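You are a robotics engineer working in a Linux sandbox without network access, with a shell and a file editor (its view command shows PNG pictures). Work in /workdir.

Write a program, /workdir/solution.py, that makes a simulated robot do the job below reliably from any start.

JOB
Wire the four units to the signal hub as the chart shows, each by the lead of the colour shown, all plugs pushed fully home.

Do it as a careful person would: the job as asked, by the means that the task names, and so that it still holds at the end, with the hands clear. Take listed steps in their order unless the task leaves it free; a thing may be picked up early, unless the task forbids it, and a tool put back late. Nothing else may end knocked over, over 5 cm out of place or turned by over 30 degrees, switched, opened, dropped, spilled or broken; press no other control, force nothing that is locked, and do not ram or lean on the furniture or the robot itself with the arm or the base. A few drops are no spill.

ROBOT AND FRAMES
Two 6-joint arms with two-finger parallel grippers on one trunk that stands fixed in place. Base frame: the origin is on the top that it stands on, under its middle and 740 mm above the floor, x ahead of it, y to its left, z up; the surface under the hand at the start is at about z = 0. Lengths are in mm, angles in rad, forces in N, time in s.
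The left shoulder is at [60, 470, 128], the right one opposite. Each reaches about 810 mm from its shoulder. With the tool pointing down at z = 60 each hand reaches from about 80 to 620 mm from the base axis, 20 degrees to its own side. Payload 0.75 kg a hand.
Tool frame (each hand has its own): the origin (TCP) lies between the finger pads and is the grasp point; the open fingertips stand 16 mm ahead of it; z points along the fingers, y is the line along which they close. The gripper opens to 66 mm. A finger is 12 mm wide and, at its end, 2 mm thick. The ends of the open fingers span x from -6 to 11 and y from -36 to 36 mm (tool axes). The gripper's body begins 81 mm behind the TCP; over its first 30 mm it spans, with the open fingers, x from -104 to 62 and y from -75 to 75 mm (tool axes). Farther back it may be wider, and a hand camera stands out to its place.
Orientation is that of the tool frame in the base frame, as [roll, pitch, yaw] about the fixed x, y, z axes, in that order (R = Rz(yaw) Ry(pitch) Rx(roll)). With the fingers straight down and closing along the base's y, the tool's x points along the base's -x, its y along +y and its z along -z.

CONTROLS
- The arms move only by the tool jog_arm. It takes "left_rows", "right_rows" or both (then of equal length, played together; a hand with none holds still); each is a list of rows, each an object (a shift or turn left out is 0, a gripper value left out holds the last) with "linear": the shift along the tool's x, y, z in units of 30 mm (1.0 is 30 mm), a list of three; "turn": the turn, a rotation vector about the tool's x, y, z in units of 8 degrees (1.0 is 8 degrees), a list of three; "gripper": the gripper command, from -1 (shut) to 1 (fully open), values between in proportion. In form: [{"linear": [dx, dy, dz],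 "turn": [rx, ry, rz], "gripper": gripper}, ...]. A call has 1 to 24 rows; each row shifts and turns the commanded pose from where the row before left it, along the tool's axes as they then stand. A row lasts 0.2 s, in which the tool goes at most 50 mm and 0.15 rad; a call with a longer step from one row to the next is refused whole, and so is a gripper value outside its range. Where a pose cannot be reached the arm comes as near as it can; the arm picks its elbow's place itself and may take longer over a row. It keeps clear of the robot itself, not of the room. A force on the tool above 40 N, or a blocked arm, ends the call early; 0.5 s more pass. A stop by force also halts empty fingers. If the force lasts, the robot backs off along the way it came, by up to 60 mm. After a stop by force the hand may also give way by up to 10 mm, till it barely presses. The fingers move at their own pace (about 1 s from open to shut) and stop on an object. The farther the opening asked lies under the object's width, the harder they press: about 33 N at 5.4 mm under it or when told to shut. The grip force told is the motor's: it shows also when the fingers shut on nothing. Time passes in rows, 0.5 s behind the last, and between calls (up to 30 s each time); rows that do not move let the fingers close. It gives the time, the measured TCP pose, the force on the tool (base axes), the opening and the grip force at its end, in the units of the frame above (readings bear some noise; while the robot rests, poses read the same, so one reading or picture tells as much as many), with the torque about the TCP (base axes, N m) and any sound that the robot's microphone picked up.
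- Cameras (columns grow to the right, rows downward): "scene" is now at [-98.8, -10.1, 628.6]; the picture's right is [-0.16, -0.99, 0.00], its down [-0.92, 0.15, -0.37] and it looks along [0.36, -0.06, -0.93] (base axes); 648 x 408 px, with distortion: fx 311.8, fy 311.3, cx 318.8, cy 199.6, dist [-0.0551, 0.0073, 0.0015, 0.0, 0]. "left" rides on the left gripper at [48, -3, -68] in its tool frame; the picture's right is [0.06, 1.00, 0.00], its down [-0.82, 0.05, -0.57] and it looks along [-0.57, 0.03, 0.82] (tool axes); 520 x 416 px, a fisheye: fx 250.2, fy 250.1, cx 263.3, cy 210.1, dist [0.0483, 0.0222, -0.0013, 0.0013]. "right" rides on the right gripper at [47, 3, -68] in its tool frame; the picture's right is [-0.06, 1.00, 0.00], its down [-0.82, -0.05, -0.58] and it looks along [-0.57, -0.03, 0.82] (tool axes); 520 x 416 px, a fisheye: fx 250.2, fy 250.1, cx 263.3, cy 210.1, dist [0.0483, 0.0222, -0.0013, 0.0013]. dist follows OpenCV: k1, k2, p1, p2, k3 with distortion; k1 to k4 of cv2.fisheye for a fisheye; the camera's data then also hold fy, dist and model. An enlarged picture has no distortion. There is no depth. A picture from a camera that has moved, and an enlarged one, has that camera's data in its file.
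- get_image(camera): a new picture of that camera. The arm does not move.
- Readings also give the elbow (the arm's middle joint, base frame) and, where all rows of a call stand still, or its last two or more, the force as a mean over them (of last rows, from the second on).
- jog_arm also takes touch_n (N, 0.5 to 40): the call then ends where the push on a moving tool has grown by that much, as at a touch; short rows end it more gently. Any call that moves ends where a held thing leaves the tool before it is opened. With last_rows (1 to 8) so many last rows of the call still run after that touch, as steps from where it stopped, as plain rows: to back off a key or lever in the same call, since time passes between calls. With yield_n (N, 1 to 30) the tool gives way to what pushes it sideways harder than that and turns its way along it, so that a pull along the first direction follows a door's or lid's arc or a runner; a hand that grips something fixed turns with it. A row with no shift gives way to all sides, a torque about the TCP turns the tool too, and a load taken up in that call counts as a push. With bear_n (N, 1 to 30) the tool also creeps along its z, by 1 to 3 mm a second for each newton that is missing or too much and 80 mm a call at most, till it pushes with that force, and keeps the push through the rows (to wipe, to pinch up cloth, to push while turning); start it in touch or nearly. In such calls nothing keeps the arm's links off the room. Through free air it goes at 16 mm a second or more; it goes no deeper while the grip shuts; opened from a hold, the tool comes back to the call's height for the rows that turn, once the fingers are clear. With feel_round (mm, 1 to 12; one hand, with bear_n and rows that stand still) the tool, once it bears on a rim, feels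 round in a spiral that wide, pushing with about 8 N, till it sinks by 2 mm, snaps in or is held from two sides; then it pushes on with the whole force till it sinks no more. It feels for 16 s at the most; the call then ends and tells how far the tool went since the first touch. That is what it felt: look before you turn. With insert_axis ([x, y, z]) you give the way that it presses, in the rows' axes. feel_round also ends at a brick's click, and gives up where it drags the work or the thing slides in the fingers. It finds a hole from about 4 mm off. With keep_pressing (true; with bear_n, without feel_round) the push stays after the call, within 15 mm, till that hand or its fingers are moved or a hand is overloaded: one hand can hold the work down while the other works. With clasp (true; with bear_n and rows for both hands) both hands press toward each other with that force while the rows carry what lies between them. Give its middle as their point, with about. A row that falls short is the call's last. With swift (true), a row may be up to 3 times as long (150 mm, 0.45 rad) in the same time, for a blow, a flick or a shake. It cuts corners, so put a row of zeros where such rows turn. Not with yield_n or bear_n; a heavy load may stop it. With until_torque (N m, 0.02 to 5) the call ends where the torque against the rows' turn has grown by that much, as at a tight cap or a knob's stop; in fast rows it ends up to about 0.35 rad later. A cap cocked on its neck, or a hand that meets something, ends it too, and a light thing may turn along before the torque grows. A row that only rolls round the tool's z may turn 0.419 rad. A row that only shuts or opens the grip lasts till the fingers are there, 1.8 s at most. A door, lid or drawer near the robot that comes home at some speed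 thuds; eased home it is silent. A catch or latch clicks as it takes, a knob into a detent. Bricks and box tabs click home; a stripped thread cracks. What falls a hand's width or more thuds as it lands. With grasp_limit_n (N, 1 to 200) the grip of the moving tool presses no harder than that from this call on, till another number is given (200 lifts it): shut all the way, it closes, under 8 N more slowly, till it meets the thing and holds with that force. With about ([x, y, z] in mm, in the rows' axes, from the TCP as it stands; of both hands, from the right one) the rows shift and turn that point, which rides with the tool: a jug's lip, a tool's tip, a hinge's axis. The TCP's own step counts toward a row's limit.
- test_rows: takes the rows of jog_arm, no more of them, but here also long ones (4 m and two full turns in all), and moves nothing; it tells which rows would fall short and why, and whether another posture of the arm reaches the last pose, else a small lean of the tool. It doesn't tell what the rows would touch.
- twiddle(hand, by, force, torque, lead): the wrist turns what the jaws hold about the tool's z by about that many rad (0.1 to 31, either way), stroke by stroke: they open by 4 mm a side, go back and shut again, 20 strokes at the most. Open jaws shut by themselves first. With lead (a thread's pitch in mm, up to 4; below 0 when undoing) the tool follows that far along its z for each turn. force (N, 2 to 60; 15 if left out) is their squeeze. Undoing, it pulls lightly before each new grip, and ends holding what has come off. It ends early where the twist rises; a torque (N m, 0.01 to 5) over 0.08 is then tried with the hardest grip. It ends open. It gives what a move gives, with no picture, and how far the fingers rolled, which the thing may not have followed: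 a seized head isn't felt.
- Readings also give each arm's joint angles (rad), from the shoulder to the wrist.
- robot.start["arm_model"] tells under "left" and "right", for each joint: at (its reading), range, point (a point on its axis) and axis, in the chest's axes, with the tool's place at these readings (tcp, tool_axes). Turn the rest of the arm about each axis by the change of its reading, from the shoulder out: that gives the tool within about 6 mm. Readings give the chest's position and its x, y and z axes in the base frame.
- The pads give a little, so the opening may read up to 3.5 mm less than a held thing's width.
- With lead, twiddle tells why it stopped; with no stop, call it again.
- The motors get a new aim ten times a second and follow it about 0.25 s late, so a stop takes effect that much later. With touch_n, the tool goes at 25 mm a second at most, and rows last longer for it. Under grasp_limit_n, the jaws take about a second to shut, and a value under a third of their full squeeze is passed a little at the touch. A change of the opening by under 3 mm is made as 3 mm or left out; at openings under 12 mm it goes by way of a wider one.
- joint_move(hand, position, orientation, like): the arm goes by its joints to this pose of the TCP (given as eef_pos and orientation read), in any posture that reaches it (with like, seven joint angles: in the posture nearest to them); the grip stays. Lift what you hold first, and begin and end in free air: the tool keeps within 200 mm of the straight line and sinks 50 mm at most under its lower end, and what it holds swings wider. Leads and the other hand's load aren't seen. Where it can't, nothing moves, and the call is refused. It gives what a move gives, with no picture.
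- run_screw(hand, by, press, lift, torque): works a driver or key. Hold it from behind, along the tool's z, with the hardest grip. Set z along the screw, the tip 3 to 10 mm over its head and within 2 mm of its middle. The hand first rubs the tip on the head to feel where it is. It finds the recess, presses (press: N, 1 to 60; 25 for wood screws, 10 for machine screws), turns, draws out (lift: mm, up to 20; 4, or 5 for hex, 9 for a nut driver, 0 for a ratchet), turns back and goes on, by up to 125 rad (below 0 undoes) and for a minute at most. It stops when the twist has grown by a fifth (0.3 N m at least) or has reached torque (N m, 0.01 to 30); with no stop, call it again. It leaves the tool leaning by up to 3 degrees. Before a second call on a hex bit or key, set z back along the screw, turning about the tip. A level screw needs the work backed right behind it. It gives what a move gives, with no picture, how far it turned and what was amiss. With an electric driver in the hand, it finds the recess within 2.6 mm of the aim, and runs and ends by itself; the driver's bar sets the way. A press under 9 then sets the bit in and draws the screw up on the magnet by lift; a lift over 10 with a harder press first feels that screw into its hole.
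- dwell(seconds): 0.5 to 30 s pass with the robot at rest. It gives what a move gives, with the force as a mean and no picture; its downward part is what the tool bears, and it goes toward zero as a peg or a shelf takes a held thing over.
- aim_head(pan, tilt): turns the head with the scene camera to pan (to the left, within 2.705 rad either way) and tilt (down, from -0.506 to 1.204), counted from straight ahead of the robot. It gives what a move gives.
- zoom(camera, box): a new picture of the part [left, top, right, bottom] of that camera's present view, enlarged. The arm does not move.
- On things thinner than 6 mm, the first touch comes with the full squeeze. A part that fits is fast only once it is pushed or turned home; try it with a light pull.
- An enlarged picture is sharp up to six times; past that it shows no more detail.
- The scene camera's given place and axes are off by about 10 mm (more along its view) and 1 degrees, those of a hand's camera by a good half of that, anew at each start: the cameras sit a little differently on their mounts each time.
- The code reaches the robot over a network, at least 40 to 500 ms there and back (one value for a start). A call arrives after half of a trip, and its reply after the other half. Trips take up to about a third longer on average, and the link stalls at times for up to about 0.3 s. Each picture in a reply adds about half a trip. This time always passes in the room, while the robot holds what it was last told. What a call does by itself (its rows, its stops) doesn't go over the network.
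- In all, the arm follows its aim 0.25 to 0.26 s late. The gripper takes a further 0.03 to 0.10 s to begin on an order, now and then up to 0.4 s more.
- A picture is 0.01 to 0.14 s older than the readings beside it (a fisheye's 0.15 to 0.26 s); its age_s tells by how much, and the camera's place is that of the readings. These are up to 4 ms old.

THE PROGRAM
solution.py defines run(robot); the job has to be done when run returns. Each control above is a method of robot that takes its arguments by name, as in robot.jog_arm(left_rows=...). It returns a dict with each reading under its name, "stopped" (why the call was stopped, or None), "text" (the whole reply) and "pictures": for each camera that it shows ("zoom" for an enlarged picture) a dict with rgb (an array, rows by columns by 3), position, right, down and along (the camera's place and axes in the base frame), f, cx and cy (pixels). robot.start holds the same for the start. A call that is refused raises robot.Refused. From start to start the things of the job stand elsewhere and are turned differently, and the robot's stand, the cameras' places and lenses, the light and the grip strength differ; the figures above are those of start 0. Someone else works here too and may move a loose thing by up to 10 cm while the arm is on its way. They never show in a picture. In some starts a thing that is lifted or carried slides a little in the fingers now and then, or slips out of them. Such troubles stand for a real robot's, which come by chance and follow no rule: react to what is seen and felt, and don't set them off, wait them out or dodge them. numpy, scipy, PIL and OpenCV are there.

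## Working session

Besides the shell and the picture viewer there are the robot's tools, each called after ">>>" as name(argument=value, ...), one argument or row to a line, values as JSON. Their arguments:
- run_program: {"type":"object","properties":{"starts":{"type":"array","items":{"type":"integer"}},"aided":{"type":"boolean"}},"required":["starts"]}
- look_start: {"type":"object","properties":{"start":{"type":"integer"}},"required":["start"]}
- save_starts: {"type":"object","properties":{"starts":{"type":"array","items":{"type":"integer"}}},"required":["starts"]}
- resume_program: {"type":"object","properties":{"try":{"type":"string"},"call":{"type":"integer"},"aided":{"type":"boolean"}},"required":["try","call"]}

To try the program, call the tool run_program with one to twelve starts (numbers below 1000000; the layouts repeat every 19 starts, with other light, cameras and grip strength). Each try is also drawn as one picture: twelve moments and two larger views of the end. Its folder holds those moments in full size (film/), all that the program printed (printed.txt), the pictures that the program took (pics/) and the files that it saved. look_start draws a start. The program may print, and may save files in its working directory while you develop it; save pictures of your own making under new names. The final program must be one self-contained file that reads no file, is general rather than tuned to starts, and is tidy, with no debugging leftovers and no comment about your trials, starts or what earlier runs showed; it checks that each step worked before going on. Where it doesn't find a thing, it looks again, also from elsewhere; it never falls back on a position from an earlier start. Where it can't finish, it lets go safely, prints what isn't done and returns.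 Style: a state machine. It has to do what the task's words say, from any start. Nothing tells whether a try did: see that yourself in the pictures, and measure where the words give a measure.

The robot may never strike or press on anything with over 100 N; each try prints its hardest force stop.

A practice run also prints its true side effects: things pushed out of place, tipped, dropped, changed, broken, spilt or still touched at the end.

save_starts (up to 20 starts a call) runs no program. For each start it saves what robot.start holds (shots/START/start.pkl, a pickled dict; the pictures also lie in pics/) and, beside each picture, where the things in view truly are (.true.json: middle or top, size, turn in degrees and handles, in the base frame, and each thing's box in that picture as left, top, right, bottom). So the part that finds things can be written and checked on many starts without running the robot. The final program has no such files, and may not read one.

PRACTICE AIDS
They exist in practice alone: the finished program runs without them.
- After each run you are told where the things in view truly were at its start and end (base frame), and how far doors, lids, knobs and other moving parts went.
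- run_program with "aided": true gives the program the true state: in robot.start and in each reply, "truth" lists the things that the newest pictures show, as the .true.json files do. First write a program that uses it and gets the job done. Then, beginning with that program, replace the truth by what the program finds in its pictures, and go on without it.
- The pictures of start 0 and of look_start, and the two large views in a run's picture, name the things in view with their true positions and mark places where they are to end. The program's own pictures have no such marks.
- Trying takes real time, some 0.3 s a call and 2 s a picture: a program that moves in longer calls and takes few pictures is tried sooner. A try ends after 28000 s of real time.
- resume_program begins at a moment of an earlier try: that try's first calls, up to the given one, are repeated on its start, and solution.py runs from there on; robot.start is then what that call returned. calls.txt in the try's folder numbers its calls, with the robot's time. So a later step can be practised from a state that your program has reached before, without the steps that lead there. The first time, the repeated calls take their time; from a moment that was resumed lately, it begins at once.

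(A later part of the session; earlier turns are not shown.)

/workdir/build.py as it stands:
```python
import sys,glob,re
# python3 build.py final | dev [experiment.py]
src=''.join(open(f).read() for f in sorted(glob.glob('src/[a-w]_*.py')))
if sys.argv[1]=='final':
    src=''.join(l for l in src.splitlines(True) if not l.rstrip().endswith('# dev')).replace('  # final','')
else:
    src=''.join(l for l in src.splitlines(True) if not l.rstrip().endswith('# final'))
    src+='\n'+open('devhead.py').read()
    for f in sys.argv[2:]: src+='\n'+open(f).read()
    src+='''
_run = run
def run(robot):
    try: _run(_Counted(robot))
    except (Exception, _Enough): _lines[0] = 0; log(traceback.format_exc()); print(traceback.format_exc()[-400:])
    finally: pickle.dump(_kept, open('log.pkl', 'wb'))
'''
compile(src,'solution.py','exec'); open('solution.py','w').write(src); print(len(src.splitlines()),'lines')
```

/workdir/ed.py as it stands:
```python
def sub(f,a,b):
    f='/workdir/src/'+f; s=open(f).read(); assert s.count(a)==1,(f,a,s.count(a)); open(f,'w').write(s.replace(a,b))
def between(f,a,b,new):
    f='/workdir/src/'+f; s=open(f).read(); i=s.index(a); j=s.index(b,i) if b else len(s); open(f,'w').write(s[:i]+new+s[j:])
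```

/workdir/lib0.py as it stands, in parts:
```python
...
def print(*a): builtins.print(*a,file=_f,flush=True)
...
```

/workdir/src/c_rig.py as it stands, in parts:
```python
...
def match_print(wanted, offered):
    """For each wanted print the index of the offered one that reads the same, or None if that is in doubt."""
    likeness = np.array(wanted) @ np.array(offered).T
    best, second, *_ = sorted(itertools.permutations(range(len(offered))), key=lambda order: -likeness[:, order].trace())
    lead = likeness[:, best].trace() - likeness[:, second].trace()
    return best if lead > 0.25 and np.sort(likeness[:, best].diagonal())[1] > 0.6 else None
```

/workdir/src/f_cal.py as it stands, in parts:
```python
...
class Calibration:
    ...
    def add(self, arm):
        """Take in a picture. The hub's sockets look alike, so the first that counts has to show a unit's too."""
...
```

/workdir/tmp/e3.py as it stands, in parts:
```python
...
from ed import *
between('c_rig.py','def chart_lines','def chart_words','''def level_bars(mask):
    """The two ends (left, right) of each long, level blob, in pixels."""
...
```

```bash
cd /workdir; python3 - <<'E'
from ed import *
sub('c_rig.py','''    best, second, *_ = sorted(itertools.permutations(range(len(offered))), key=lambda order: -likeness[:, order].trace())
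''','''    orders = itertools.permutations(range(len(offered)))
    best, second, *_ = sorted(orders, key=lambda order: -likeness[:, order].trace())
''')
E
python3 build.py final; awk 'length>120' solution.py; python3 - <<'E'
import ast,re,collections
src=open('/workdir/solution.py').read(); t=ast.parse(src)
words=collections.Counter(re.findall(r'[A-Za-z_]\w*',src))
defs=set()
for n in ast.walk(t):
    if isinstance(n,(ast.FunctionDef,ast.ClassDef)): defs.add(n.name)
    if isinstance(n,ast.Name) and isinstance(n.ctx,ast.Store): defs.add(n.id)
    if isinstance(n,ast.Attribute) and isinstance(n.ctx,ast.Store): defs.add(n.attr)
    if isinstance(n,ast.alias): defs.add(n.asname or n.name)
    if isinstance(n,ast.arg): defs.add(n.arg)
print('once:',[d for d in defs if words[d]<2])
for f in ast.walk(t):
    if isinstance(f,ast.FunctionDef):
        st={n.id for n in ast.walk(f) if isinstance(n,ast.Name) and isinstance(n.ctx,ast.Store)}|{a.arg for a in f.args.args}
        ld={n.id for n in ast.walk(f) if isinstance(n,ast.Name) and isinstance(n.ctx,ast.Load)}
        u=st-ld-{'_','self'}
        if u: print(f.name,u)
print([l for l in src.splitlines() if re.search(r'\b(log|keep|checkpoint|resume|open|pickle|truth)\(',l)])
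E
grep -n "#" solution.py | cut -c1-150; cat src/f_cal.py
```

```text
1879 lines
once: ['run']
[]
17:# A plug: pin, coloured handle, black boot. Its place is the middle of the handle.
29:# The boxes of the rig, each with its sockets in the face that looks at the robot.
38:# ---------------------------------------------------------------- geometry
179:# ---------------------------------------------------------------- seeing the rig and the chart
374:# ---------------------------------------------------------------- seeing plugs and sockets
649:        aslant = 2.5  # seen from behind, a handle reaches that much farther ahead on the map
704:# ---------------------------------------------------------------- the arms
706:HOLD = np.array([0.0, 0.0, 12.0])  # where the middle of a held handle lies in the tool's frame
727:    MOST_TUG = 35.0  # the joints' friction alone can read as nearly this much
728:    MOST_BEARING = 15.0  # with more force from below, the fingers have landed on something
917:    MOST_LEAD = 0.127  # with a joint farther behind its aim, the arm counts as blocked
982:# ---------------------------------------------------------------- calibration on the sockets
1110:# ---------------------------------------------------------------- planning
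1114:LONGEST_LEVER = 490.0  # farther to the side of its shoulder, an arm is too soft to push a plug home
1115:CABLE_SPAN = 400.0  # how far apart the plugs of a lead may be taken
1116:CABLE_HOLD = 55.0  # a cable is handled as if a plug lay this far ahead of the fingers
1167:    held: Plug = None  # how the plug lies in the tool's frame while it is off the table
1168:    lifted: Pose = None  # where the hand was once it had lifted the plug
1170:    jammed: bool = False  # the plug would not go home and was pulled out again
1376:# ---------------------------------------------------------------- the job
1385:MOST_GAP = 0.5  # between the handle of a plug that is home and the face of its box
1387:AIM_BELOW = 1.0  # a held pin is seen that much lower than it is
1390:# Where a hand looks at the sockets from: before the faces, to its own side, height, yaw to that side, tilt (degrees).
1404:        self.wanted = {}  # socket -> colour
1405:        self.entered = set()  # sockets with a pin in them
1406:        self.latched = set()  # sockets whose plug has snapped in
1407:        self.home = set()  # the same, unless it has been drawn out again
1408:        self.pressed = Counter()  # socket -> tries at a plug that is part way in
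1409:        self.tightened = Counter()  # socket -> tries at a plug that has been drawn out a little
1410:        self.swept = Counter()  # socket -> tries at drawing a cable away from it
1413:        self.misses = []  # the tasks that failed since a plug last went home
1414:        self.fumbles = Counter()  # colour -> misses at its handle since it was last drawn by its cable
1415:        self.turned = []  # plugs that a hand's camera found to point the other way than the map suggests
1419:    # ---- looking with the head
1489:    # ---- states


# ---------------------------------------------------------------- calibration on the sockets

class Rig(Pose):
    """The row of boxes. Its x points into the sockets; `spread` holds their y: the hub's four, then the units'."""

    def __init__(self, x, y, yaw, *units):
        super().__init__([x, y, 0.0], turn(UP, yaw))
        self.figures = np.array([x, y, yaw, *units])
        self.yaw = yaw
        self.inward = self.R[:, 0]
        self.spread = np.r_[HUB_PITCH * np.array([1.5, 0.5, -0.5, -1.5]), units]
        self.sockets = self.point([[0.0, y, SOCKET_HEIGHT] for y in self.spread])

    @classmethod
    def through(cls, hub, units):
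        along = unit(units[0] - units[-1])
        scale = 3 * HUB_PITCH / np.linalg.norm(hub[0] - hub[-1])
        return cls(*hub.mean(0)[:2], yaw_of(along) - np.pi / 2, *((units - hub.mean(0)) @ along * scale))


def sight_sockets(view, spots, sockets, doubt):
    """Which sockets a view's spots are if its axes are off by `doubt`: a score, their indices, and their rays."""
    best, pairs = 0.0, []
    if not spots:
        return best, [], []
    rays = view.rays([spot[0] for spot in spots])
    ranges = np.linalg.norm(sockets - view.p, axis=1)
    expected = (sockets - view.p) / ranges[:, None]
    size = np.array([spot[1] for spot in spots])[:, None] * ranges / (2 * SOCKET_RADIUS * view.focal[0])
    possible = (rays @ expected.T > np.cos(doubt)) & (size > 0.65) & (size < 1.6)
    for (a, i), (b, j) in itertools.combinations_with_replacement(np.argwhere(possible), 2):
        if (a == b) != (i == j) or abs(rays[a] @ rays[b] - expected[i] @ expected[j]) > 0.03:
            continue
        count = 1 if a == b else 2
        spin = Rotation.align_vectors(expected[[i, j][:count]], rays[[a, b][:count]])[0]
        off = np.where(possible, np.arccos(np.clip(spin.apply(rays) @ expected.T, -1, 1)), np.inf)
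        matched = [(off[:, k].argmin(), k) for k in range(len(sockets)) if off[:, k].min() < 0.025]
        score = sum(1 - off[pair] / 0.05 for pair in matched) - 0.7 * spin.magnitude() / doubt
        if score > best:
            best, pairs = score, matched
    return best, [k for _, k in pairs], rays[[a for a, _ in pairs]] @ view.R


class Calibration:
    """Finds the rig's place, the offsets of the joints' readings and the cameras' mounts from sightings."""

    RIG_DOUBT = np.array([20.0, 20.0, 0.02, 6.0, 6.0, 6.0, 6.0])
    ARM_DOUBT = np.array([0.02, 0.02, 0.02, 0.05, 0.05, 0.05, 5.0, 5.0, 10.0, 0.01, 0.01, 0.01])

    def __init__(self, arms, rig):
        self.arms, self.rig = arms, rig
        self.first = np.r_[rig.figures, np.zeros(12 * len(arms))]
        self.doubt = np.r_[self.RIG_DOUBT, np.tile(self.ARM_DOUBT, len(arms))]
        self.x = np.zeros(len(self.first))
        self.views = {arm: [] for arm in arms}
        self.sightings = {arm: [] for arm in arms}
        self.tips = {}
        self.adopt(self.x)

    def adopt(self, x):
        figures = self.first + x * self.doubt
        self.rig = Rig(*figures[:7])
        for arm, own in zip(self.arms, figures[7:].reshape(-1, 12)):
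            arm.offsets, arm.mount = own[:6], nudge(own[6:])

    def add(self, arm):
        """Take in a picture. The hub's sockets look alike, so the first that counts has to show a unit's too."""
        view = arm.picture()
        spots = dark_spots(view.rgb, 3.0, 26.0)
        self.views[arm].append((arm.q, view, spots))
        keep("calview", arm.hand, arm.q, view)  # dev
        if self.sightings[arm]:
            self.match(arm, 0.1)
        else:
            towards = self.rig.R @ unit((self.rig.sockets[0] - view.p) @ self.rig.R * [1, 0, 1])
            _, indices, rays = max((sight_sockets(view, spots, self.rig.sockets + way * towards, 0.28)
                                    for way in range(-56, 57, 8)), key=lambda sighting: sighting[0])
            log("first", indices, _)  # dev
            if len(indices) > 4:
                self.sightings[arm] = [(arm.q, indices, rays)]
                self.fit()

    def add_fingertips(self, arm):
        rays = fingertip_rays(arm.lens, [view.rgb for _, view, _ in self.views[arm]])
        if rays is None:
            raise Setback(f"the {arm.hand} camera does not show the fingertips")
        self.tips[arm] = rays @ arm.lens.R
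        self.fit()

    def match(self, arm, doubt):
        """Name the sockets in all of an arm's pictures afresh, and fit again."""
        sightings = [(q, *sight_sockets(view.placed(arm.camera_at(q)), spots, self.rig.sockets, doubt)[1:])
                     for q, view, spots in self.views[arm]]
        self.sightings[arm] = [sighting for sighting in sightings if sighting[1]]
        self.fit()

    def misses(self, arm):
        """For each sighting of an arm the angles between the rays seen and expected."""
        return [bearings(arm.camera_at(q), self.rig.sockets[seen]) - rays for q, seen, rays in self.sightings[arm]]

    def misfit(self, x):
        self.adopt(x)
        sockets = np.concatenate([[], *(miss.ravel() for arm in self.arms for miss in self.misses(arm))]) / 0.002
        tips = [bearings(arm.lens.times(arm.mount), fingertips(arm.FULL_WIDTH)) - self.tips[arm] for arm in self.tips]
        return np.r_[x, sockets / (1 + (sockets / 2) ** 2) ** 0.25, np.ravel(tips) / 0.0015]

    def fit(self):
        self.x = least_squares(self.misfit, self.x, ftol=1e-3, max_nfev=25).x
        self.adopt(self.x)

    def agreeing(self, arm):
        """How many of an arm's sightings the fit explains."""
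        return sum(np.abs(miss).max() < 0.008 for miss in self.misses(arm))


def bearings(camera, points):
    local = camera.local(points)
    return local / np.linalg.norm(local, axis=1)[:, None]


def head_correction(view, rays, sockets):
    """The move of the head's camera, in its own frame, that puts its rays through the sockets."""
    doubt = np.array([8.0, 8.0, 12.0, 0.015, 0.015, 0.015])

    def misfit(x):
        return np.r_[x, (bearings(view.times(nudge(x * doubt)), sockets) - rays).ravel() / 0.001]

    return nudge(least_squares(misfit, np.zeros(6), loss="soft_l1").x * doubt)
```

```bash
cd /workdir && wc -l solution.py && python3 -c "import ast;ast.parse(open('solution.py').read())" && grep -n "open(\|pickle\|log(" solution.py | head; md5sum solution.py; cp solution.py final_candidate1.py
```

```text
1879 solution.py
951372c833b32be3b6c1ebb0c6d44f63  solution.py
```

>>> run_program(
  starts=[149,150,151,152,153,154,155,156,157,158,159,160],
)

```text
start 149: the program ran to its end; ended at 866 s after 672 calls; force stops 0; side effects: none; picture: runs/059_start149/film.png
truly, at the start (base frame, mm): yellow jack lead middle [137.0, -176.0, 3.0]; yellow jack plug middle [107.0, -14.0, 8.0], turned 30.0 degrees; yellow jack plug middle [151.0, -19.0, 8.0], turned 10.0 degrees; red jack lead middle [224.0, 314.0, 3.0]; red jack plug middle [128.0, 185.0, 8.0], turned 147.0 degrees; red jack plug middle [166.0, 164.0, 8.0], turned -25.0 degrees; blue jack lead middle [212.0, -278.0, 3.0]; blue jack plug middle [224.0, -121.0, 8.0], turned 164.0 degrees; blue jack plug middle [266.0, -123.0, 8.0], turned -5.0 degrees; green jack lead middle [303.0, 201.0, 3.0]; green jack plug middle [256.0, 47.0, 8.0], turned 159.0 degrees; green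 jack plug middle [300.0, 40.0, 8.0], turned -6.0 degrees; wiring chart middle [560.0, 0.0, 133.0], turned -89.0 degrees
truly, at the end (base frame, mm): yellow jack lead middle [274.0, 171.0, 21.0]; yellow jack plug middle [348.0, 43.0, 34.0], turned 91.0 degrees; yellow jack plug middle [348.0, 355.0, 34.0], turned -89.0 degrees; red jack lead middle [206.0, 88.0, 16.0]; red jack plug middle [348.0, -49.0, 34.0], turned 90.0 degrees; red jack plug middle [348.0, 225.0, 34.0], turned 93.0 degrees; blue jack lead middle [209.0, -51.0, 11.0]; blue jack plug middle [348.0, 89.0, 34.0], turned 89.0 degrees; blue jack plug middle [348.0, -185.0, 34.0], turned 87.0 degrees; green jack lead middle [248.0, -156.0, 23.0]; green jack plug middle [348.0, -3.0, 34.0], turned -90.0 degrees; green jack plug middle [348.0, -315.0, 34.0], turned -92.0 degrees; output hub middle [250.0, 625.0, 25.0], turned -90.0 degrees; large bearing middle [165.0, 670.0, 5.0], turned 180.0 degrees; three-armed cover middle [371.0, 680.0, 9.0], turned -90.0 degrees; lobed disc middle [250.0, 726.0, 9.0], turned -73.0 degrees
All plugs are home.

start 150: the program ran to its end; ended at 1104 s after 721 calls; force stops 0; side effects: none; picture: runs/059_start150/film.png
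truly, at the start (base frame, mm): yellow jack lead middle [140.0, -234.0, 3.0]; yellow jack plug middle [171.0, -76.0, 8.0], turned -8.0 degrees; yellow jack plug middle [212.0, -91.0, 8.0], turned -14.0 degrees; red jack lead middle [173.0, 229.0, 4.0]; red jack plug middle [131.0, 67.0, 8.0], turned 172.0 degrees; red jack plug middle [166.0, 78.0, 8.0], turned -16.0 degrees; blue jack lead middle [318.0, -299.0, 3.0]; blue jack plug middle [291.0, -140.0, 8.0], turned 176.0 degrees; blue jack plug middle [335.0, -139.0, 8.0], turned 159.0 degrees; green jack lead middle [194.0, 245.0, 6.0]; green jack plug middle [225.0, 86.0, 7.0], turned 13.0 degrees; green jack plug middle [266.0, 102.0, 7.0], turned 20.0 degrees; wiring chart middle [609.0, 31.0, 133.0], turned -90.0 degrees
truly, at the end (base frame, mm): yellow jack lead middle [296.0, 191.0, 13.0]; yellow jack plug middle [398.0, 43.0, 34.0], turned -90.0 degrees; yellow jack plug middle [398.0, 355.0, 34.0], turned -88.0 degrees; red jack lead middle [335.0, 66.0, 22.0]; red jack plug middle [398.0, -49.0, 34.0], turned -90.0 degrees; red jack plug middle [398.0, 225.0, 34.0], turned 88.0 degrees; blue jack lead middle [285.0, -48.0, 12.0]; blue jack plug middle [398.0, -185.0, 34.0], turned 88.0 degrees; blue jack plug middle [398.0, 89.0, 34.0], turned 88.0 degrees; green jack lead middle [311.0, -124.0, 22.0]; green jack plug middle [398.0, -3.0, 34.0], turned -88.0 degrees; green jack plug middle [398.0, -315.0, 34.0], turned 91.0 degrees; output hub middle [300.0, 625.0, 25.0], turned -90.0 degrees; large bearing middle [215.0, 670.0, 5.0], turned 180.0 degrees; lobed disc middle [300.0, 726.0, 9.0], turned -73.0 degrees; three-armed cover middle [421.0, 680.0, 9.0], turned -90.0 degrees
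Setback: the fingers are 0.0 mm apart and do not hold what they should.
All plugs are home.

start 151: the program ran to its end; ended at 1030 s after 699 calls; force stops 0; side effects: none; picture: runs/059_start151/film.png
truly, at the start (base frame, mm): yellow jack lead middle [258.0, -169.0, 3.0]; yellow jack plug middle [143.0, -56.0, 8.0], turned 48.0 degrees; yellow jack plug middle [178.0, -30.0, 8.0], turned 43.0 degrees; red jack lead middle [272.0, 243.0, 4.0]; red jack plug middle [176.0, 114.0, 7.0], turned -29.0 degrees; red jack plug middle [213.0, 92.0, 7.0], turned -28.0 degrees; blue jack lead middle [357.0, -192.0, 3.0]; blue jack plug middle [274.0, -65.0, 8.0], turned -143.0 degrees; blue jack plug middle [308.0, -37.0, 8.0], turned -176.0 degrees; green jack lead middle [321.0, 281.0, 4.0]; green jack plug middle [274.0, 125.0, 8.0], turned -9.0 degrees; green jack plug middle [314.0, 123.0, 8.0], turned -5.0 degrees; wiring chart middle [618.0, 35.0, 133.0], turned -89.0 degrees
truly, at the end (base frame, mm): yellow jack lead middle [324.0, 202.0, 18.0]; yellow jack plug middle [398.0, 43.0, 34.0], turned 93.0 degrees; yellow jack plug middle [398.0, 355.0, 34.0], turned -89.0 degrees; red jack lead middle [329.0, 69.0, 23.0]; red jack plug middle [398.0, 225.0, 34.0], turned -106.0 degrees; red jack plug middle [398.0, -49.0, 34.0], turned -90.0 degrees; blue jack lead middle [290.0, -50.0, 12.0]; blue jack plug middle [398.0, -185.0, 34.0], turned 84.0 degrees; blue jack plug middle [398.0, 89.0, 34.0], turned 89.0 degrees; green jack lead middle [293.0, -151.0, 17.0]; green jack plug middle [398.0, -315.0, 34.0], turned 91.0 degrees; green jack plug middle [398.0, -3.0, 34.0], turned 90.0 degrees; output hub middle [300.0,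 625.0, 25.0], turned -90.0 degrees; large bearing middle [215.0, 670.0, 5.0], turned 180.0 degrees; lobed disc middle [300.0, 726.0, 9.0], turned -73.0 degrees; three-armed cover middle [421.0, 680.0, 9.0], turned -90.0 degrees
Setback: a cable rides on the plug.
All plugs are home.

start 152: the program ran to its end; ended at 949 s after 734 calls; force stops 0; side effects: none; picture: runs/059_start152/film.png
truly, at the start (base frame, mm): yellow jack lead middle [112.0, -227.0, 3.0]; yellow jack plug middle [92.0, -68.0, 8.0], turned 9.0 degrees; yellow jack plug middle [136.0, -68.0, 8.0], turned 4.0 degrees; red jack lead middle [109.0, 231.0, 3.0]; red jack plug middle [73.0, 74.0, 8.0], turned 171.0 degrees; red jack plug middle [117.0, 70.0, 8.0], turned -1.0 degrees; blue jack lead middle [272.0, -205.0, 3.0]; blue jack plug middle [218.0, -61.0, 8.0], turned -158.0 degrees; blue jack plug middle [258.0, -42.0, 8.0], turned 175.0 degrees; green jack lead middle [183.0, 240.0, 3.0]; green jack plug middle [170.0, 80.0, 8.0], turned 171.0 degrees; green jack plug middle [214.0, 82.0, 8.0], turned 6.0 degrees; wiring chart middle [496.0, -45.0, 133.0], turned -87.0 degrees
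truly, at the end (base frame, mm): yellow jack lead middle [169.0, 188.0, 13.0]; yellow jack plug middle [298.0, 355.0, 34.0], turned -89.0 degrees; yellow jack plug middle [298.0, 43.0, 34.0], turned -90.0 degrees; red jack lead middle [156.0, 88.0, 15.0]; red jack plug middle [298.0, -49.0, 34.0], turned -91.0 degrees; red jack plug middle [298.0, 225.0, 34.0], turned -94.0 degrees; blue jack lead middle [181.0, -52.0, 15.0]; blue jack plug middle [298.0, -185.0, 34.0], turned 86.0 degrees; blue jack plug middle [298.0, 89.0, 34.0], turned 90.0 degrees; green jack lead middle [178.0, -148.0, 15.0]; green jack plug middle [298.0, -3.0, 34.0], turned 90.0 degrees; green jack plug middle [298.0, -315.0, 34.0], turned 92.0 degrees; output hub middle [200.0, 625.0, 25.0], turned -90.0 degrees; three-armed cover middle [321.0, 680.0, 9.0], turned -90.0 degrees; large bearing middle [115.0, 670.0, 5.0], turned 180.0 degrees; lobed disc middle [200.0, 726.0, 9.0], turned -73.0 degrees
Setback: the held plug cannot be made out.
All plugs are home.

start 153: the program ran to its end; ended at 1112 s after 729 calls; force stops 0; side effects: none; picture: runs/059_start153/film.png
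truly, at the start (base frame, mm): yellow jack lead middle [127.0, -172.0, 3.0]; yellow jack plug middle [179.0, -20.0, 8.0], turned -16.0 degrees; yellow jack plug middle [218.0, -40.0, 8.0], turned -21.0 degrees; red jack lead middle [207.0, 310.0, 3.0]; red jack plug middle [164.0, 154.0, 8.0], turned 169.0 degrees; red jack plug middle [208.0, 149.0, 8.0], turned -3.0 degrees; blue jack lead middle [323.0, -293.0, 3.0]; blue jack plug middle [300.0, -134.0, 8.0], turned 174.0 degrees; blue jack plug middle [344.0, -134.0, 8.0], turned 158.0 degrees; green jack lead middle [313.0, 345.0, 3.0]; green jack plug middle [330.0, 185.0, 8.0], turned -178.0 degrees; green jack plug middle [373.0, 196.0, 8.0], turned 17.0 degrees; wiring chart middle [595.0, 71.0, 133.0], turned -91.0 degrees
truly, at the end (base frame, mm): yellow jack lead middle [264.0, 196.0, 17.0]; yellow jack plug middle [398.0, 355.0, 34.0], turned 89.0 degrees; yellow jack plug middle [398.0, 43.0, 34.0], turned 90.0 degrees; red jack lead middle [269.0, 101.0, 13.0]; red jack plug middle [398.0, -49.0, 34.0], turned 95.0 degrees; red jack plug middle [398.0, 225.0, 34.0], turned 100.0 degrees; blue jack lead middle [312.0, -25.0, 20.0]; blue jack plug middle [398.0, -185.0, 34.0], turned 87.0 degrees; blue jack plug middle [398.0, 89.0, 34.0], turned 87.0 degrees; green jack lead middle [338.0, -96.0, 36.0]; green jack plug middle [398.0, -315.0, 34.0], turned -91.0 degrees; green jack plug middle [398.0, -3.0, 34.0], turned -93.0 degrees; output hub middle [300.0, 625.0, 25.0], turned -90.0 degrees; large bearing middle [215.0, 670.0, 5.0], turned 180.0 degrees; lobed disc middle [300.0, 726.0, 9.0], turned -73.0 degrees; three-armed cover middle [421.0, 680.0, 9.0], turned -90.0 degrees
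Setback: the yellow plug does not show where it was seen.
All plugs are home.

start 154: the program ran to its end; ended at 973 s after 684 calls; force stops 0; side effects: none; picture: runs/059_start154/film.png
truly, at the start (base frame, mm): yellow jack lead middle [97.0, -169.0, 3.0]; yellow jack plug middle [144.0, -15.0, 8.0], turned -14.0 degrees; yellow jack plug middle [184.0, -34.0, 8.0], turned -19.0 degrees; red jack lead middle [242.0, 214.0, 5.0]; red jack plug middle [139.0, 96.0, 7.0], turned -28.0 degrees; red jack plug middle [172.0, 65.0, 7.0], turned -33.0 degrees; blue jack lead middle [361.0, -180.0, 3.0]; blue jack plug middle [283.0, -49.0, 8.0], turned -146.0 degrees; blue jack plug middle [318.0, -23.0, 8.0], turned 176.0 degrees; green jack lead middle [219.0, 211.0, 4.0]; green jack plug middle [280.0, 63.0, 7.0], turned 29.0 degrees; green jack plug middle [320.0, 85.0, 7.0], turned 31.0 degrees; wiring chart middle [600.0, -11.0, 133.0], turned -91.0 degrees
truly, at the end (base frame, mm): yellow jack lead middle [264.0, 201.0, 13.0]; yellow jack plug middle [398.0, 355.0, 34.0], turned 90.0 degrees; yellow jack plug middle [398.0, 43.0, 34.0], turned 94.0 degrees; red jack lead middle [314.0, 54.0, 18.0]; red jack plug middle [398.0, -49.0, 34.0], turned 90.0 degrees; red jack plug middle [398.0, 225.0, 34.0], turned 90.0 degrees; blue jack lead middle [285.0, -54.0, 13.0]; blue jack plug middle [398.0, -185.0, 34.0], turned 69.0 degrees; blue jack plug middle [398.0, 89.0, 34.0], turned 90.0 degrees; green jack lead middle [309.0, -115.0, 23.0]; green jack plug middle [398.0, -315.0, 34.0], turned -104.0 degrees; green jack plug middle [398.0, -3.0, 34.0], turned 88.0 degrees; output hub middle [300.0, 625.0, 25.0], turned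 -90.0 degrees; large bearing middle [215.0, 670.0, 5.0], turned 180.0 degrees; lobed disc middle [300.0, 726.0, 9.0], turned -73.0 degrees; three-armed cover middle [421.0, 680.0, 9.0], turned -90.0 degrees
All plugs are home.

start 155: the program ran to its end; ended at 1119 s after 784 calls; force stops 0; side effects: none; picture: runs/059_start155/film.png
truly, at the start (base frame, mm): yellow jack lead middle [230.0, -168.0, 5.0]; yellow jack plug middle [156.0, -25.0, 7.0], turned -161.0 degrees; yellow jack plug middle [195.0, -13.0, 7.0], turned -164.0 degrees; red jack lead middle [151.0, 246.0, 3.0]; red jack plug middle [183.0, 88.0, 8.0], turned -164.0 degrees; red jack plug middle [224.0, 103.0, 8.0], turned 24.0 degrees; blue jack lead middle [227.0, -180.0, 4.0]; blue jack plug middle [287.0, -32.0, 8.0], turned 168.0 degrees; blue jack plug middle [323.0, -53.0, 8.0], turned -24.0 degrees; green jack lead middle [342.0, 234.0, 3.0]; green jack plug middle [287.0, 86.0, 8.0], turned 157.0 degrees; green jack plug middle [329.0, 71.0, 8.0], turned -18.0 degrees; wiring chart middle [615.0, 51.0, 133.0], turned -90.0 degrees
truly, at the end (base frame, mm): yellow jack lead middle [282.0, 184.0, 23.0]; yellow jack plug middle [398.0, 43.0, 34.0], turned -90.0 degrees; yellow jack plug middle [398.0, 355.0, 34.0], turned 89.0 degrees; red jack lead middle [260.0, 78.0, 15.0]; red jack plug middle [398.0, -49.0, 34.0], turned 91.0 degrees; red jack plug middle [398.0, 225.0, 34.0], turned 123.0 degrees; blue jack lead middle [258.0, -46.0, 14.0]; blue jack plug middle [398.0, 89.0, 34.0], turned 90.0 degrees; blue jack plug middle [398.0, -185.0, 34.0], turned 87.0 degrees; green jack lead middle [263.0, -160.0, 13.0]; green jack plug middle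 [398.0, -315.0, 34.0], turned -92.0 degrees; green jack plug middle [398.0, -3.0, 34.0], turned 91.0 degrees; output hub middle [300.0, 625.0, 25.0], turned -90.0 degrees; large bearing middle [215.0, 670.0, 5.0], turned 180.0 degrees; lobed disc middle [300.0, 726.0, 9.0], turned -73.0 degrees; three-armed cover middle [421.0, 680.0, 9.0], turned -90.0 degrees
Setback: the fingers are 0.0 mm apart and do not hold what they should.
All plugs are home.

start 156: the program ran to its end; ended at 1248 s after 741 calls; force stops 0; side effects: none; picture: runs/059_start156/film.png
truly, at the start (base frame, mm): yellow jack lead middle [217.0, -237.0, 3.0]; yellow jack plug middle [178.0, -81.0, 8.0], turned 17.0 degrees; yellow jack plug middle [221.0, -76.0, 8.0], turned 12.0 degrees; red jack lead middle [201.0, 268.0, 3.0]; red jack plug middle [145.0, 116.0, 8.0], turned 164.0 degrees; red jack plug middle [188.0, 107.0, 8.0], turned -8.0 degrees; blue jack lead middle [346.0, -210.0, 3.0]; blue jack plug middle [278.0, -68.0, 8.0], turned -158.0 degrees; blue jack plug middle [318.0, -50.0, 8.0], turned -166.0 degrees; green jack lead middle [311.0, 272.0, 3.0]; green jack plug middle [297.0, 112.0, 8.0], turned 171.0 degrees; green jack plug middle [342.0, 114.0, 8.0], turned 6.0 degrees; wiring chart middle [596.0, 15.0, 133.0], turned -89.0 degrees
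truly, at the end (base frame, mm): yellow jack lead middle [290.0, 185.0, 17.0]; yellow jack plug middle [398.0, 43.0, 34.0], turned 90.0 degrees; yellow jack plug middle [398.0, 355.0, 34.0], turned -86.0 degrees; red jack lead middle [257.0, 87.0, 14.0]; red jack plug middle [398.0, -49.0, 34.0], turned 94.0 degrees; red jack plug middle [398.0, 225.0, 34.0], turned 91.0 degrees; blue jack lead middle [279.0, -49.0, 16.0]; blue jack plug middle [398.0, -185.0, 34.0], turned 87.0 degrees; blue jack plug middle [398.0, 89.0, 34.0], turned -89.0 degrees; green jack lead middle [262.0, -159.0, 13.0]; green jack plug middle [398.0, -315.0, 34.0], turned 91.0 degrees; green jack plug middle [398.0, -3.0, 34.0], turned 93.0 degrees; output hub middle [300.0, 625.0, 25.0], turned -90.0 degrees; large bearing middle [215.0, 670.0, 5.0], turned 180.0 degrees; lobed disc middle [300.0, 726.0, 9.0], turned -73.0 degrees; three-armed cover middle [421.0, 680.0, 9.0], turned -90.0 degrees
Setback: a cable rides on the plug.
Setback: the plug lies badly in the fingers.
All plugs are home.

start 157: the program ran to its end; ended at 1200 s after 781 calls; force stops 0; side effects: none; picture: runs/059_start157/film.png
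truly, at the start (base frame, mm): yellow jack lead middle [66.0, -170.0, 3.0]; yellow jack plug middle [96.0, -12.0, 8.0], turned -8.0 degrees; yellow jack plug middle [138.0, -26.0, 8.0], turned -14.0 degrees; red jack lead middle [34.0, 245.0, 3.0]; red jack plug middle [91.0, 94.0, 8.0], turned -155.0 degrees; red jack plug middle [130.0, 115.0, 8.0], turned 33.0 degrees; blue jack lead middle [195.0, -185.0, 3.0]; blue jack plug middle [205.0, -25.0, 8.0], turned 163.0 degrees; blue jack plug middle [248.0, -33.0, 8.0], turned 146.0 degrees; green jack lead middle [309.0, 346.0, 3.0]; green jack plug middle [273.0, 193.0, 8.0], turned 164.0 degrees; green jack plug middle [317.0, 184.0, 8.0], turned -10.0 degrees; wiring chart middle [558.0, -85.0, 133.0], turned -93.0 degrees
truly, at the end (base frame, mm): yellow jack lead middle [220.0, 194.0, 22.0]; yellow jack plug middle [348.0, 43.0, 34.0], turned -90.0 degrees; yellow jack plug middle [348.0, 355.0, 34.0], turned -90.0 degrees; red jack lead middle [208.0, 96.0, 13.0]; red jack plug middle [348.0, -49.0, 34.0], turned -113.0 degrees; red jack plug middle [348.0, 225.0, 34.0], turned -92.0 degrees; blue jack lead middle [234.0, -45.0, 19.0]; blue jack plug middle [348.0, -185.0, 34.0], turned -89.0 degrees; blue jack plug middle [348.0, 89.0, 34.0], turned 90.0 degrees; green jack lead middle [221.0, -130.0, 15.0]; green jack plug middle [348.0, -315.0, 34.0], turned -91.0 degrees; green jack plug middle [348.0, -3.0, 34.0], turned -103.0 degrees; output hub middle [250.0, 625.0, 25.0], turned -90.0 degrees; large bearing middle [165.0, 670.0, 5.0], turned 180.0 degrees; three-armed cover middle [371.0, 680.0, 9.0], turned -90.0 degrees; lobed disc middle [250.0, 726.0, 9.0], turned -73.0 degrees
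Setback: a cable rides on the plug.
Setback: the left arm was held up on its way.
Setback: the left arm was held up on its way.
All plugs are home.

start 158: the program ran to its end; ended at 889 s after 707 calls; force stops 0; side effects: none; picture: runs/059_start158/film.png
truly, at the start (base frame, mm): yellow jack lead middle [195.0, -246.0, 3.0]; yellow jack plug middle [174.0, -87.0, 8.0], turned 10.0 degrees; yellow jack plug middle [218.0, -87.0, 8.0], turned 5.0 degrees; red jack lead middle [154.0, 167.0, 3.0]; red jack plug middle [127.0, 8.0, 8.0], turned 175.0 degrees; red jack plug middle [171.0, 7.0, 8.0], turned 3.0 degrees; blue jack lead middle [312.0, -181.0, 3.0]; blue jack plug middle [275.0, -24.0, 8.0], turned 180.0 degrees; blue jack plug middle [318.0, -20.0, 8.0], turned 163.0 degrees; green jack lead middle [280.0, 307.0, 3.0]; green jack plug middle [256.0, 148.0, 8.0], turned 168.0 degrees; green jack plug middle [300.0, 148.0, 8.0], turned 2.0 degrees; wiring chart middle [613.0, 20.0, 133.0], turned -91.0 degrees
truly, at the end (base frame, mm): yellow jack lead middle [266.0, 203.0, 17.0]; yellow jack plug middle [398.0, 355.0, 34.0], turned 89.0 degrees; yellow jack plug middle [398.0, 43.0, 34.0], turned 90.0 degrees; red jack lead middle [256.0, 89.0, 17.0]; red jack plug middle [398.0, -49.0, 34.0], turned 86.0 degrees; red jack plug middle [398.0, 225.0, 34.0], turned 93.0 degrees; blue jack lead middle [257.0, -49.0, 13.0]; blue jack plug middle [398.0, 89.0, 34.0], turned 88.0 degrees; blue jack plug middle [398.0, -185.0, 34.0], turned 82.0 degrees; green jack lead middle [313.0, -148.0, 20.0]; green jack plug middle [398.0, -3.0, 34.0], turned -90.0 degrees; green jack plug middle [398.0, -315.0, 34.0], turned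 90.0 degrees; output hub middle [300.0, 625.0, 25.0], turned -90.0 degrees; large bearing middle [215.0, 670.0, 5.0], turned 180.0 degrees; three-armed cover middle [421.0, 680.0, 9.0], turned -90.0 degrees; lobed disc middle [300.0, 726.0, 9.0], turned -73.0 degrees
All plugs are home.

start 159: the program ran to its end; ended at 1238 s after 797 calls; force stops 0; side effects: none; picture: runs/059_start159/film.png
truly, at the start (base frame, mm): yellow jack lead middle [155.0, -175.0, 3.0]; yellow jack plug middle [103.0, -23.0, 8.0], turned 21.0 degrees; yellow jack plug middle [146.0, -14.0, 8.0], turned 16.0 degrees; red jack lead middle [188.0, 242.0, 5.0]; red jack plug middle [108.0, 101.0, 7.0], turned 157.0 degrees; red jack plug middle [146.0, 88.0, 7.0], turned 157.0 degrees; blue jack lead middle [308.0, -225.0, 3.0]; blue jack plug middle [236.0, -87.0, 8.0], turned -153.0 degrees; blue jack plug middle [274.0, -66.0, 8.0], turned -166.0 degrees; green jack lead middle [228.0, 241.0, 5.0]; green jack plug middle [248.0, 79.0, 7.0], turned 7.0 degrees; green jack plug middle [287.0, 94.0, 7.0], turned 13.0 degrees; wiring chart middle [552.0, 47.0, 133.0], turned -89.0 degrees
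truly, at the end (base frame, mm): yellow jack lead middle [247.0, 190.0, 20.0]; yellow jack plug middle [348.0, 43.0, 34.0], turned 89.0 degrees; yellow jack plug middle [348.0, 355.0, 34.0], turned 90.0 degrees; red jack lead middle [238.0, 102.0, 21.0]; red jack plug middle [348.0, 225.0, 34.0], turned 91.0 degrees; red jack plug middle [348.0, -49.0, 34.0], turned -90.0 degrees; blue jack lead middle [211.0, -40.0, 19.0]; blue jack plug middle [348.0, 89.0, 34.0], turned 86.0 degrees; blue jack plug middle [348.0, -185.0, 34.0], turned -69.0 degrees; green jack lead middle [212.0, -157.0, 13.0]; green jack plug middle [348.0, -315.0, 34.0], turned -91.0 degrees; green jack plug middle [348.0, -3.0, 34.0], turned 91.0 degrees; output hub middle [250.0, 625.0, 25.0], turned -90.0 degrees; large bearing middle [165.0, 670.0, 5.0], turned 180.0 degrees; three-armed cover middle [371.0, 680.0, 9.0], turned -90.0 degrees; lobed disc middle [250.0, 726.0, 9.0], turned -73.0 degrees
Setback: a cable rides on the plug.
Setback: the fingers are 16.1 mm apart and do not hold what they should.
Setback: the fingers are 15.0 mm apart and do not hold what they should.
All plugs are home.

start 160: the program ran to its end; ended at 809 s after 640 calls; force stops 0; side effects: none; picture: runs/059_start160/film.png
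truly, at the start (base frame, mm): yellow jack lead middle [192.0, -201.0, 3.0]; yellow jack plug middle [147.0, -46.0, 8.0], turned 19.0 degrees; yellow jack plug middle [190.0, -40.0, 8.0], turned 14.0 degrees; red jack lead middle [158.0, 224.0, 3.0]; red jack plug middle [167.0, 63.0, 8.0], turned -173.0 degrees; red jack plug middle [211.0, 72.0, 8.0], turned 15.0 degrees; blue jack lead middle [338.0, -159.0, 3.0]; blue jack plug middle [271.0, -17.0, 8.0], turned -158.0 degrees; blue jack plug middle [311.0, 1.0, 8.0], turned -166.0 degrees; green jack lead middle [249.0, 311.0, 3.0]; green jack plug middle [292.0, 156.0, 8.0], turned -168.0 degrees; green jack plug middle [333.0, 173.0, 8.0], turned 26.0 degrees; wiring chart middle [602.0, 26.0, 133.0], turned -86.0 degrees
truly, at the end (base frame, mm): yellow jack lead middle [304.0, 187.0, 20.0]; yellow jack plug middle [398.0, 43.0, 34.0], turned -91.0 degrees; yellow jack plug middle [398.0, 355.0, 34.0], turned 91.0 degrees; red jack lead middle [257.0, 89.0, 13.0]; red jack plug middle [398.0, -49.0, 34.0], turned 90.0 degrees; red jack plug middle [398.0, 225.0, 34.0], turned -92.0 degrees; blue jack lead middle [311.0, -61.0, 20.0]; blue jack plug middle [398.0, -185.0, 34.0], turned 87.0 degrees; blue jack plug middle [398.0, 89.0, 34.0], turned -88.0 degrees; green jack lead middle [320.0, -137.0, 23.0]; green jack plug middle [398.0, -315.0, 34.0], turned -91.0 degrees; green jack plug middle [398.0, -3.0, 34.0], turned -89.0 degrees; output hub middle [300.0, 625.0, 25.0], turned -90.0 degrees; large bearing middle [215.0, 670.0, 5.0], turned 180.0 degrees; lobed disc middle [300.0, 726.0, 9.0], turned -73.0 degrees; three-armed cover middle [421.0, 680.0, 9.0], turned -90.0 degrees
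All plugs are home.
```

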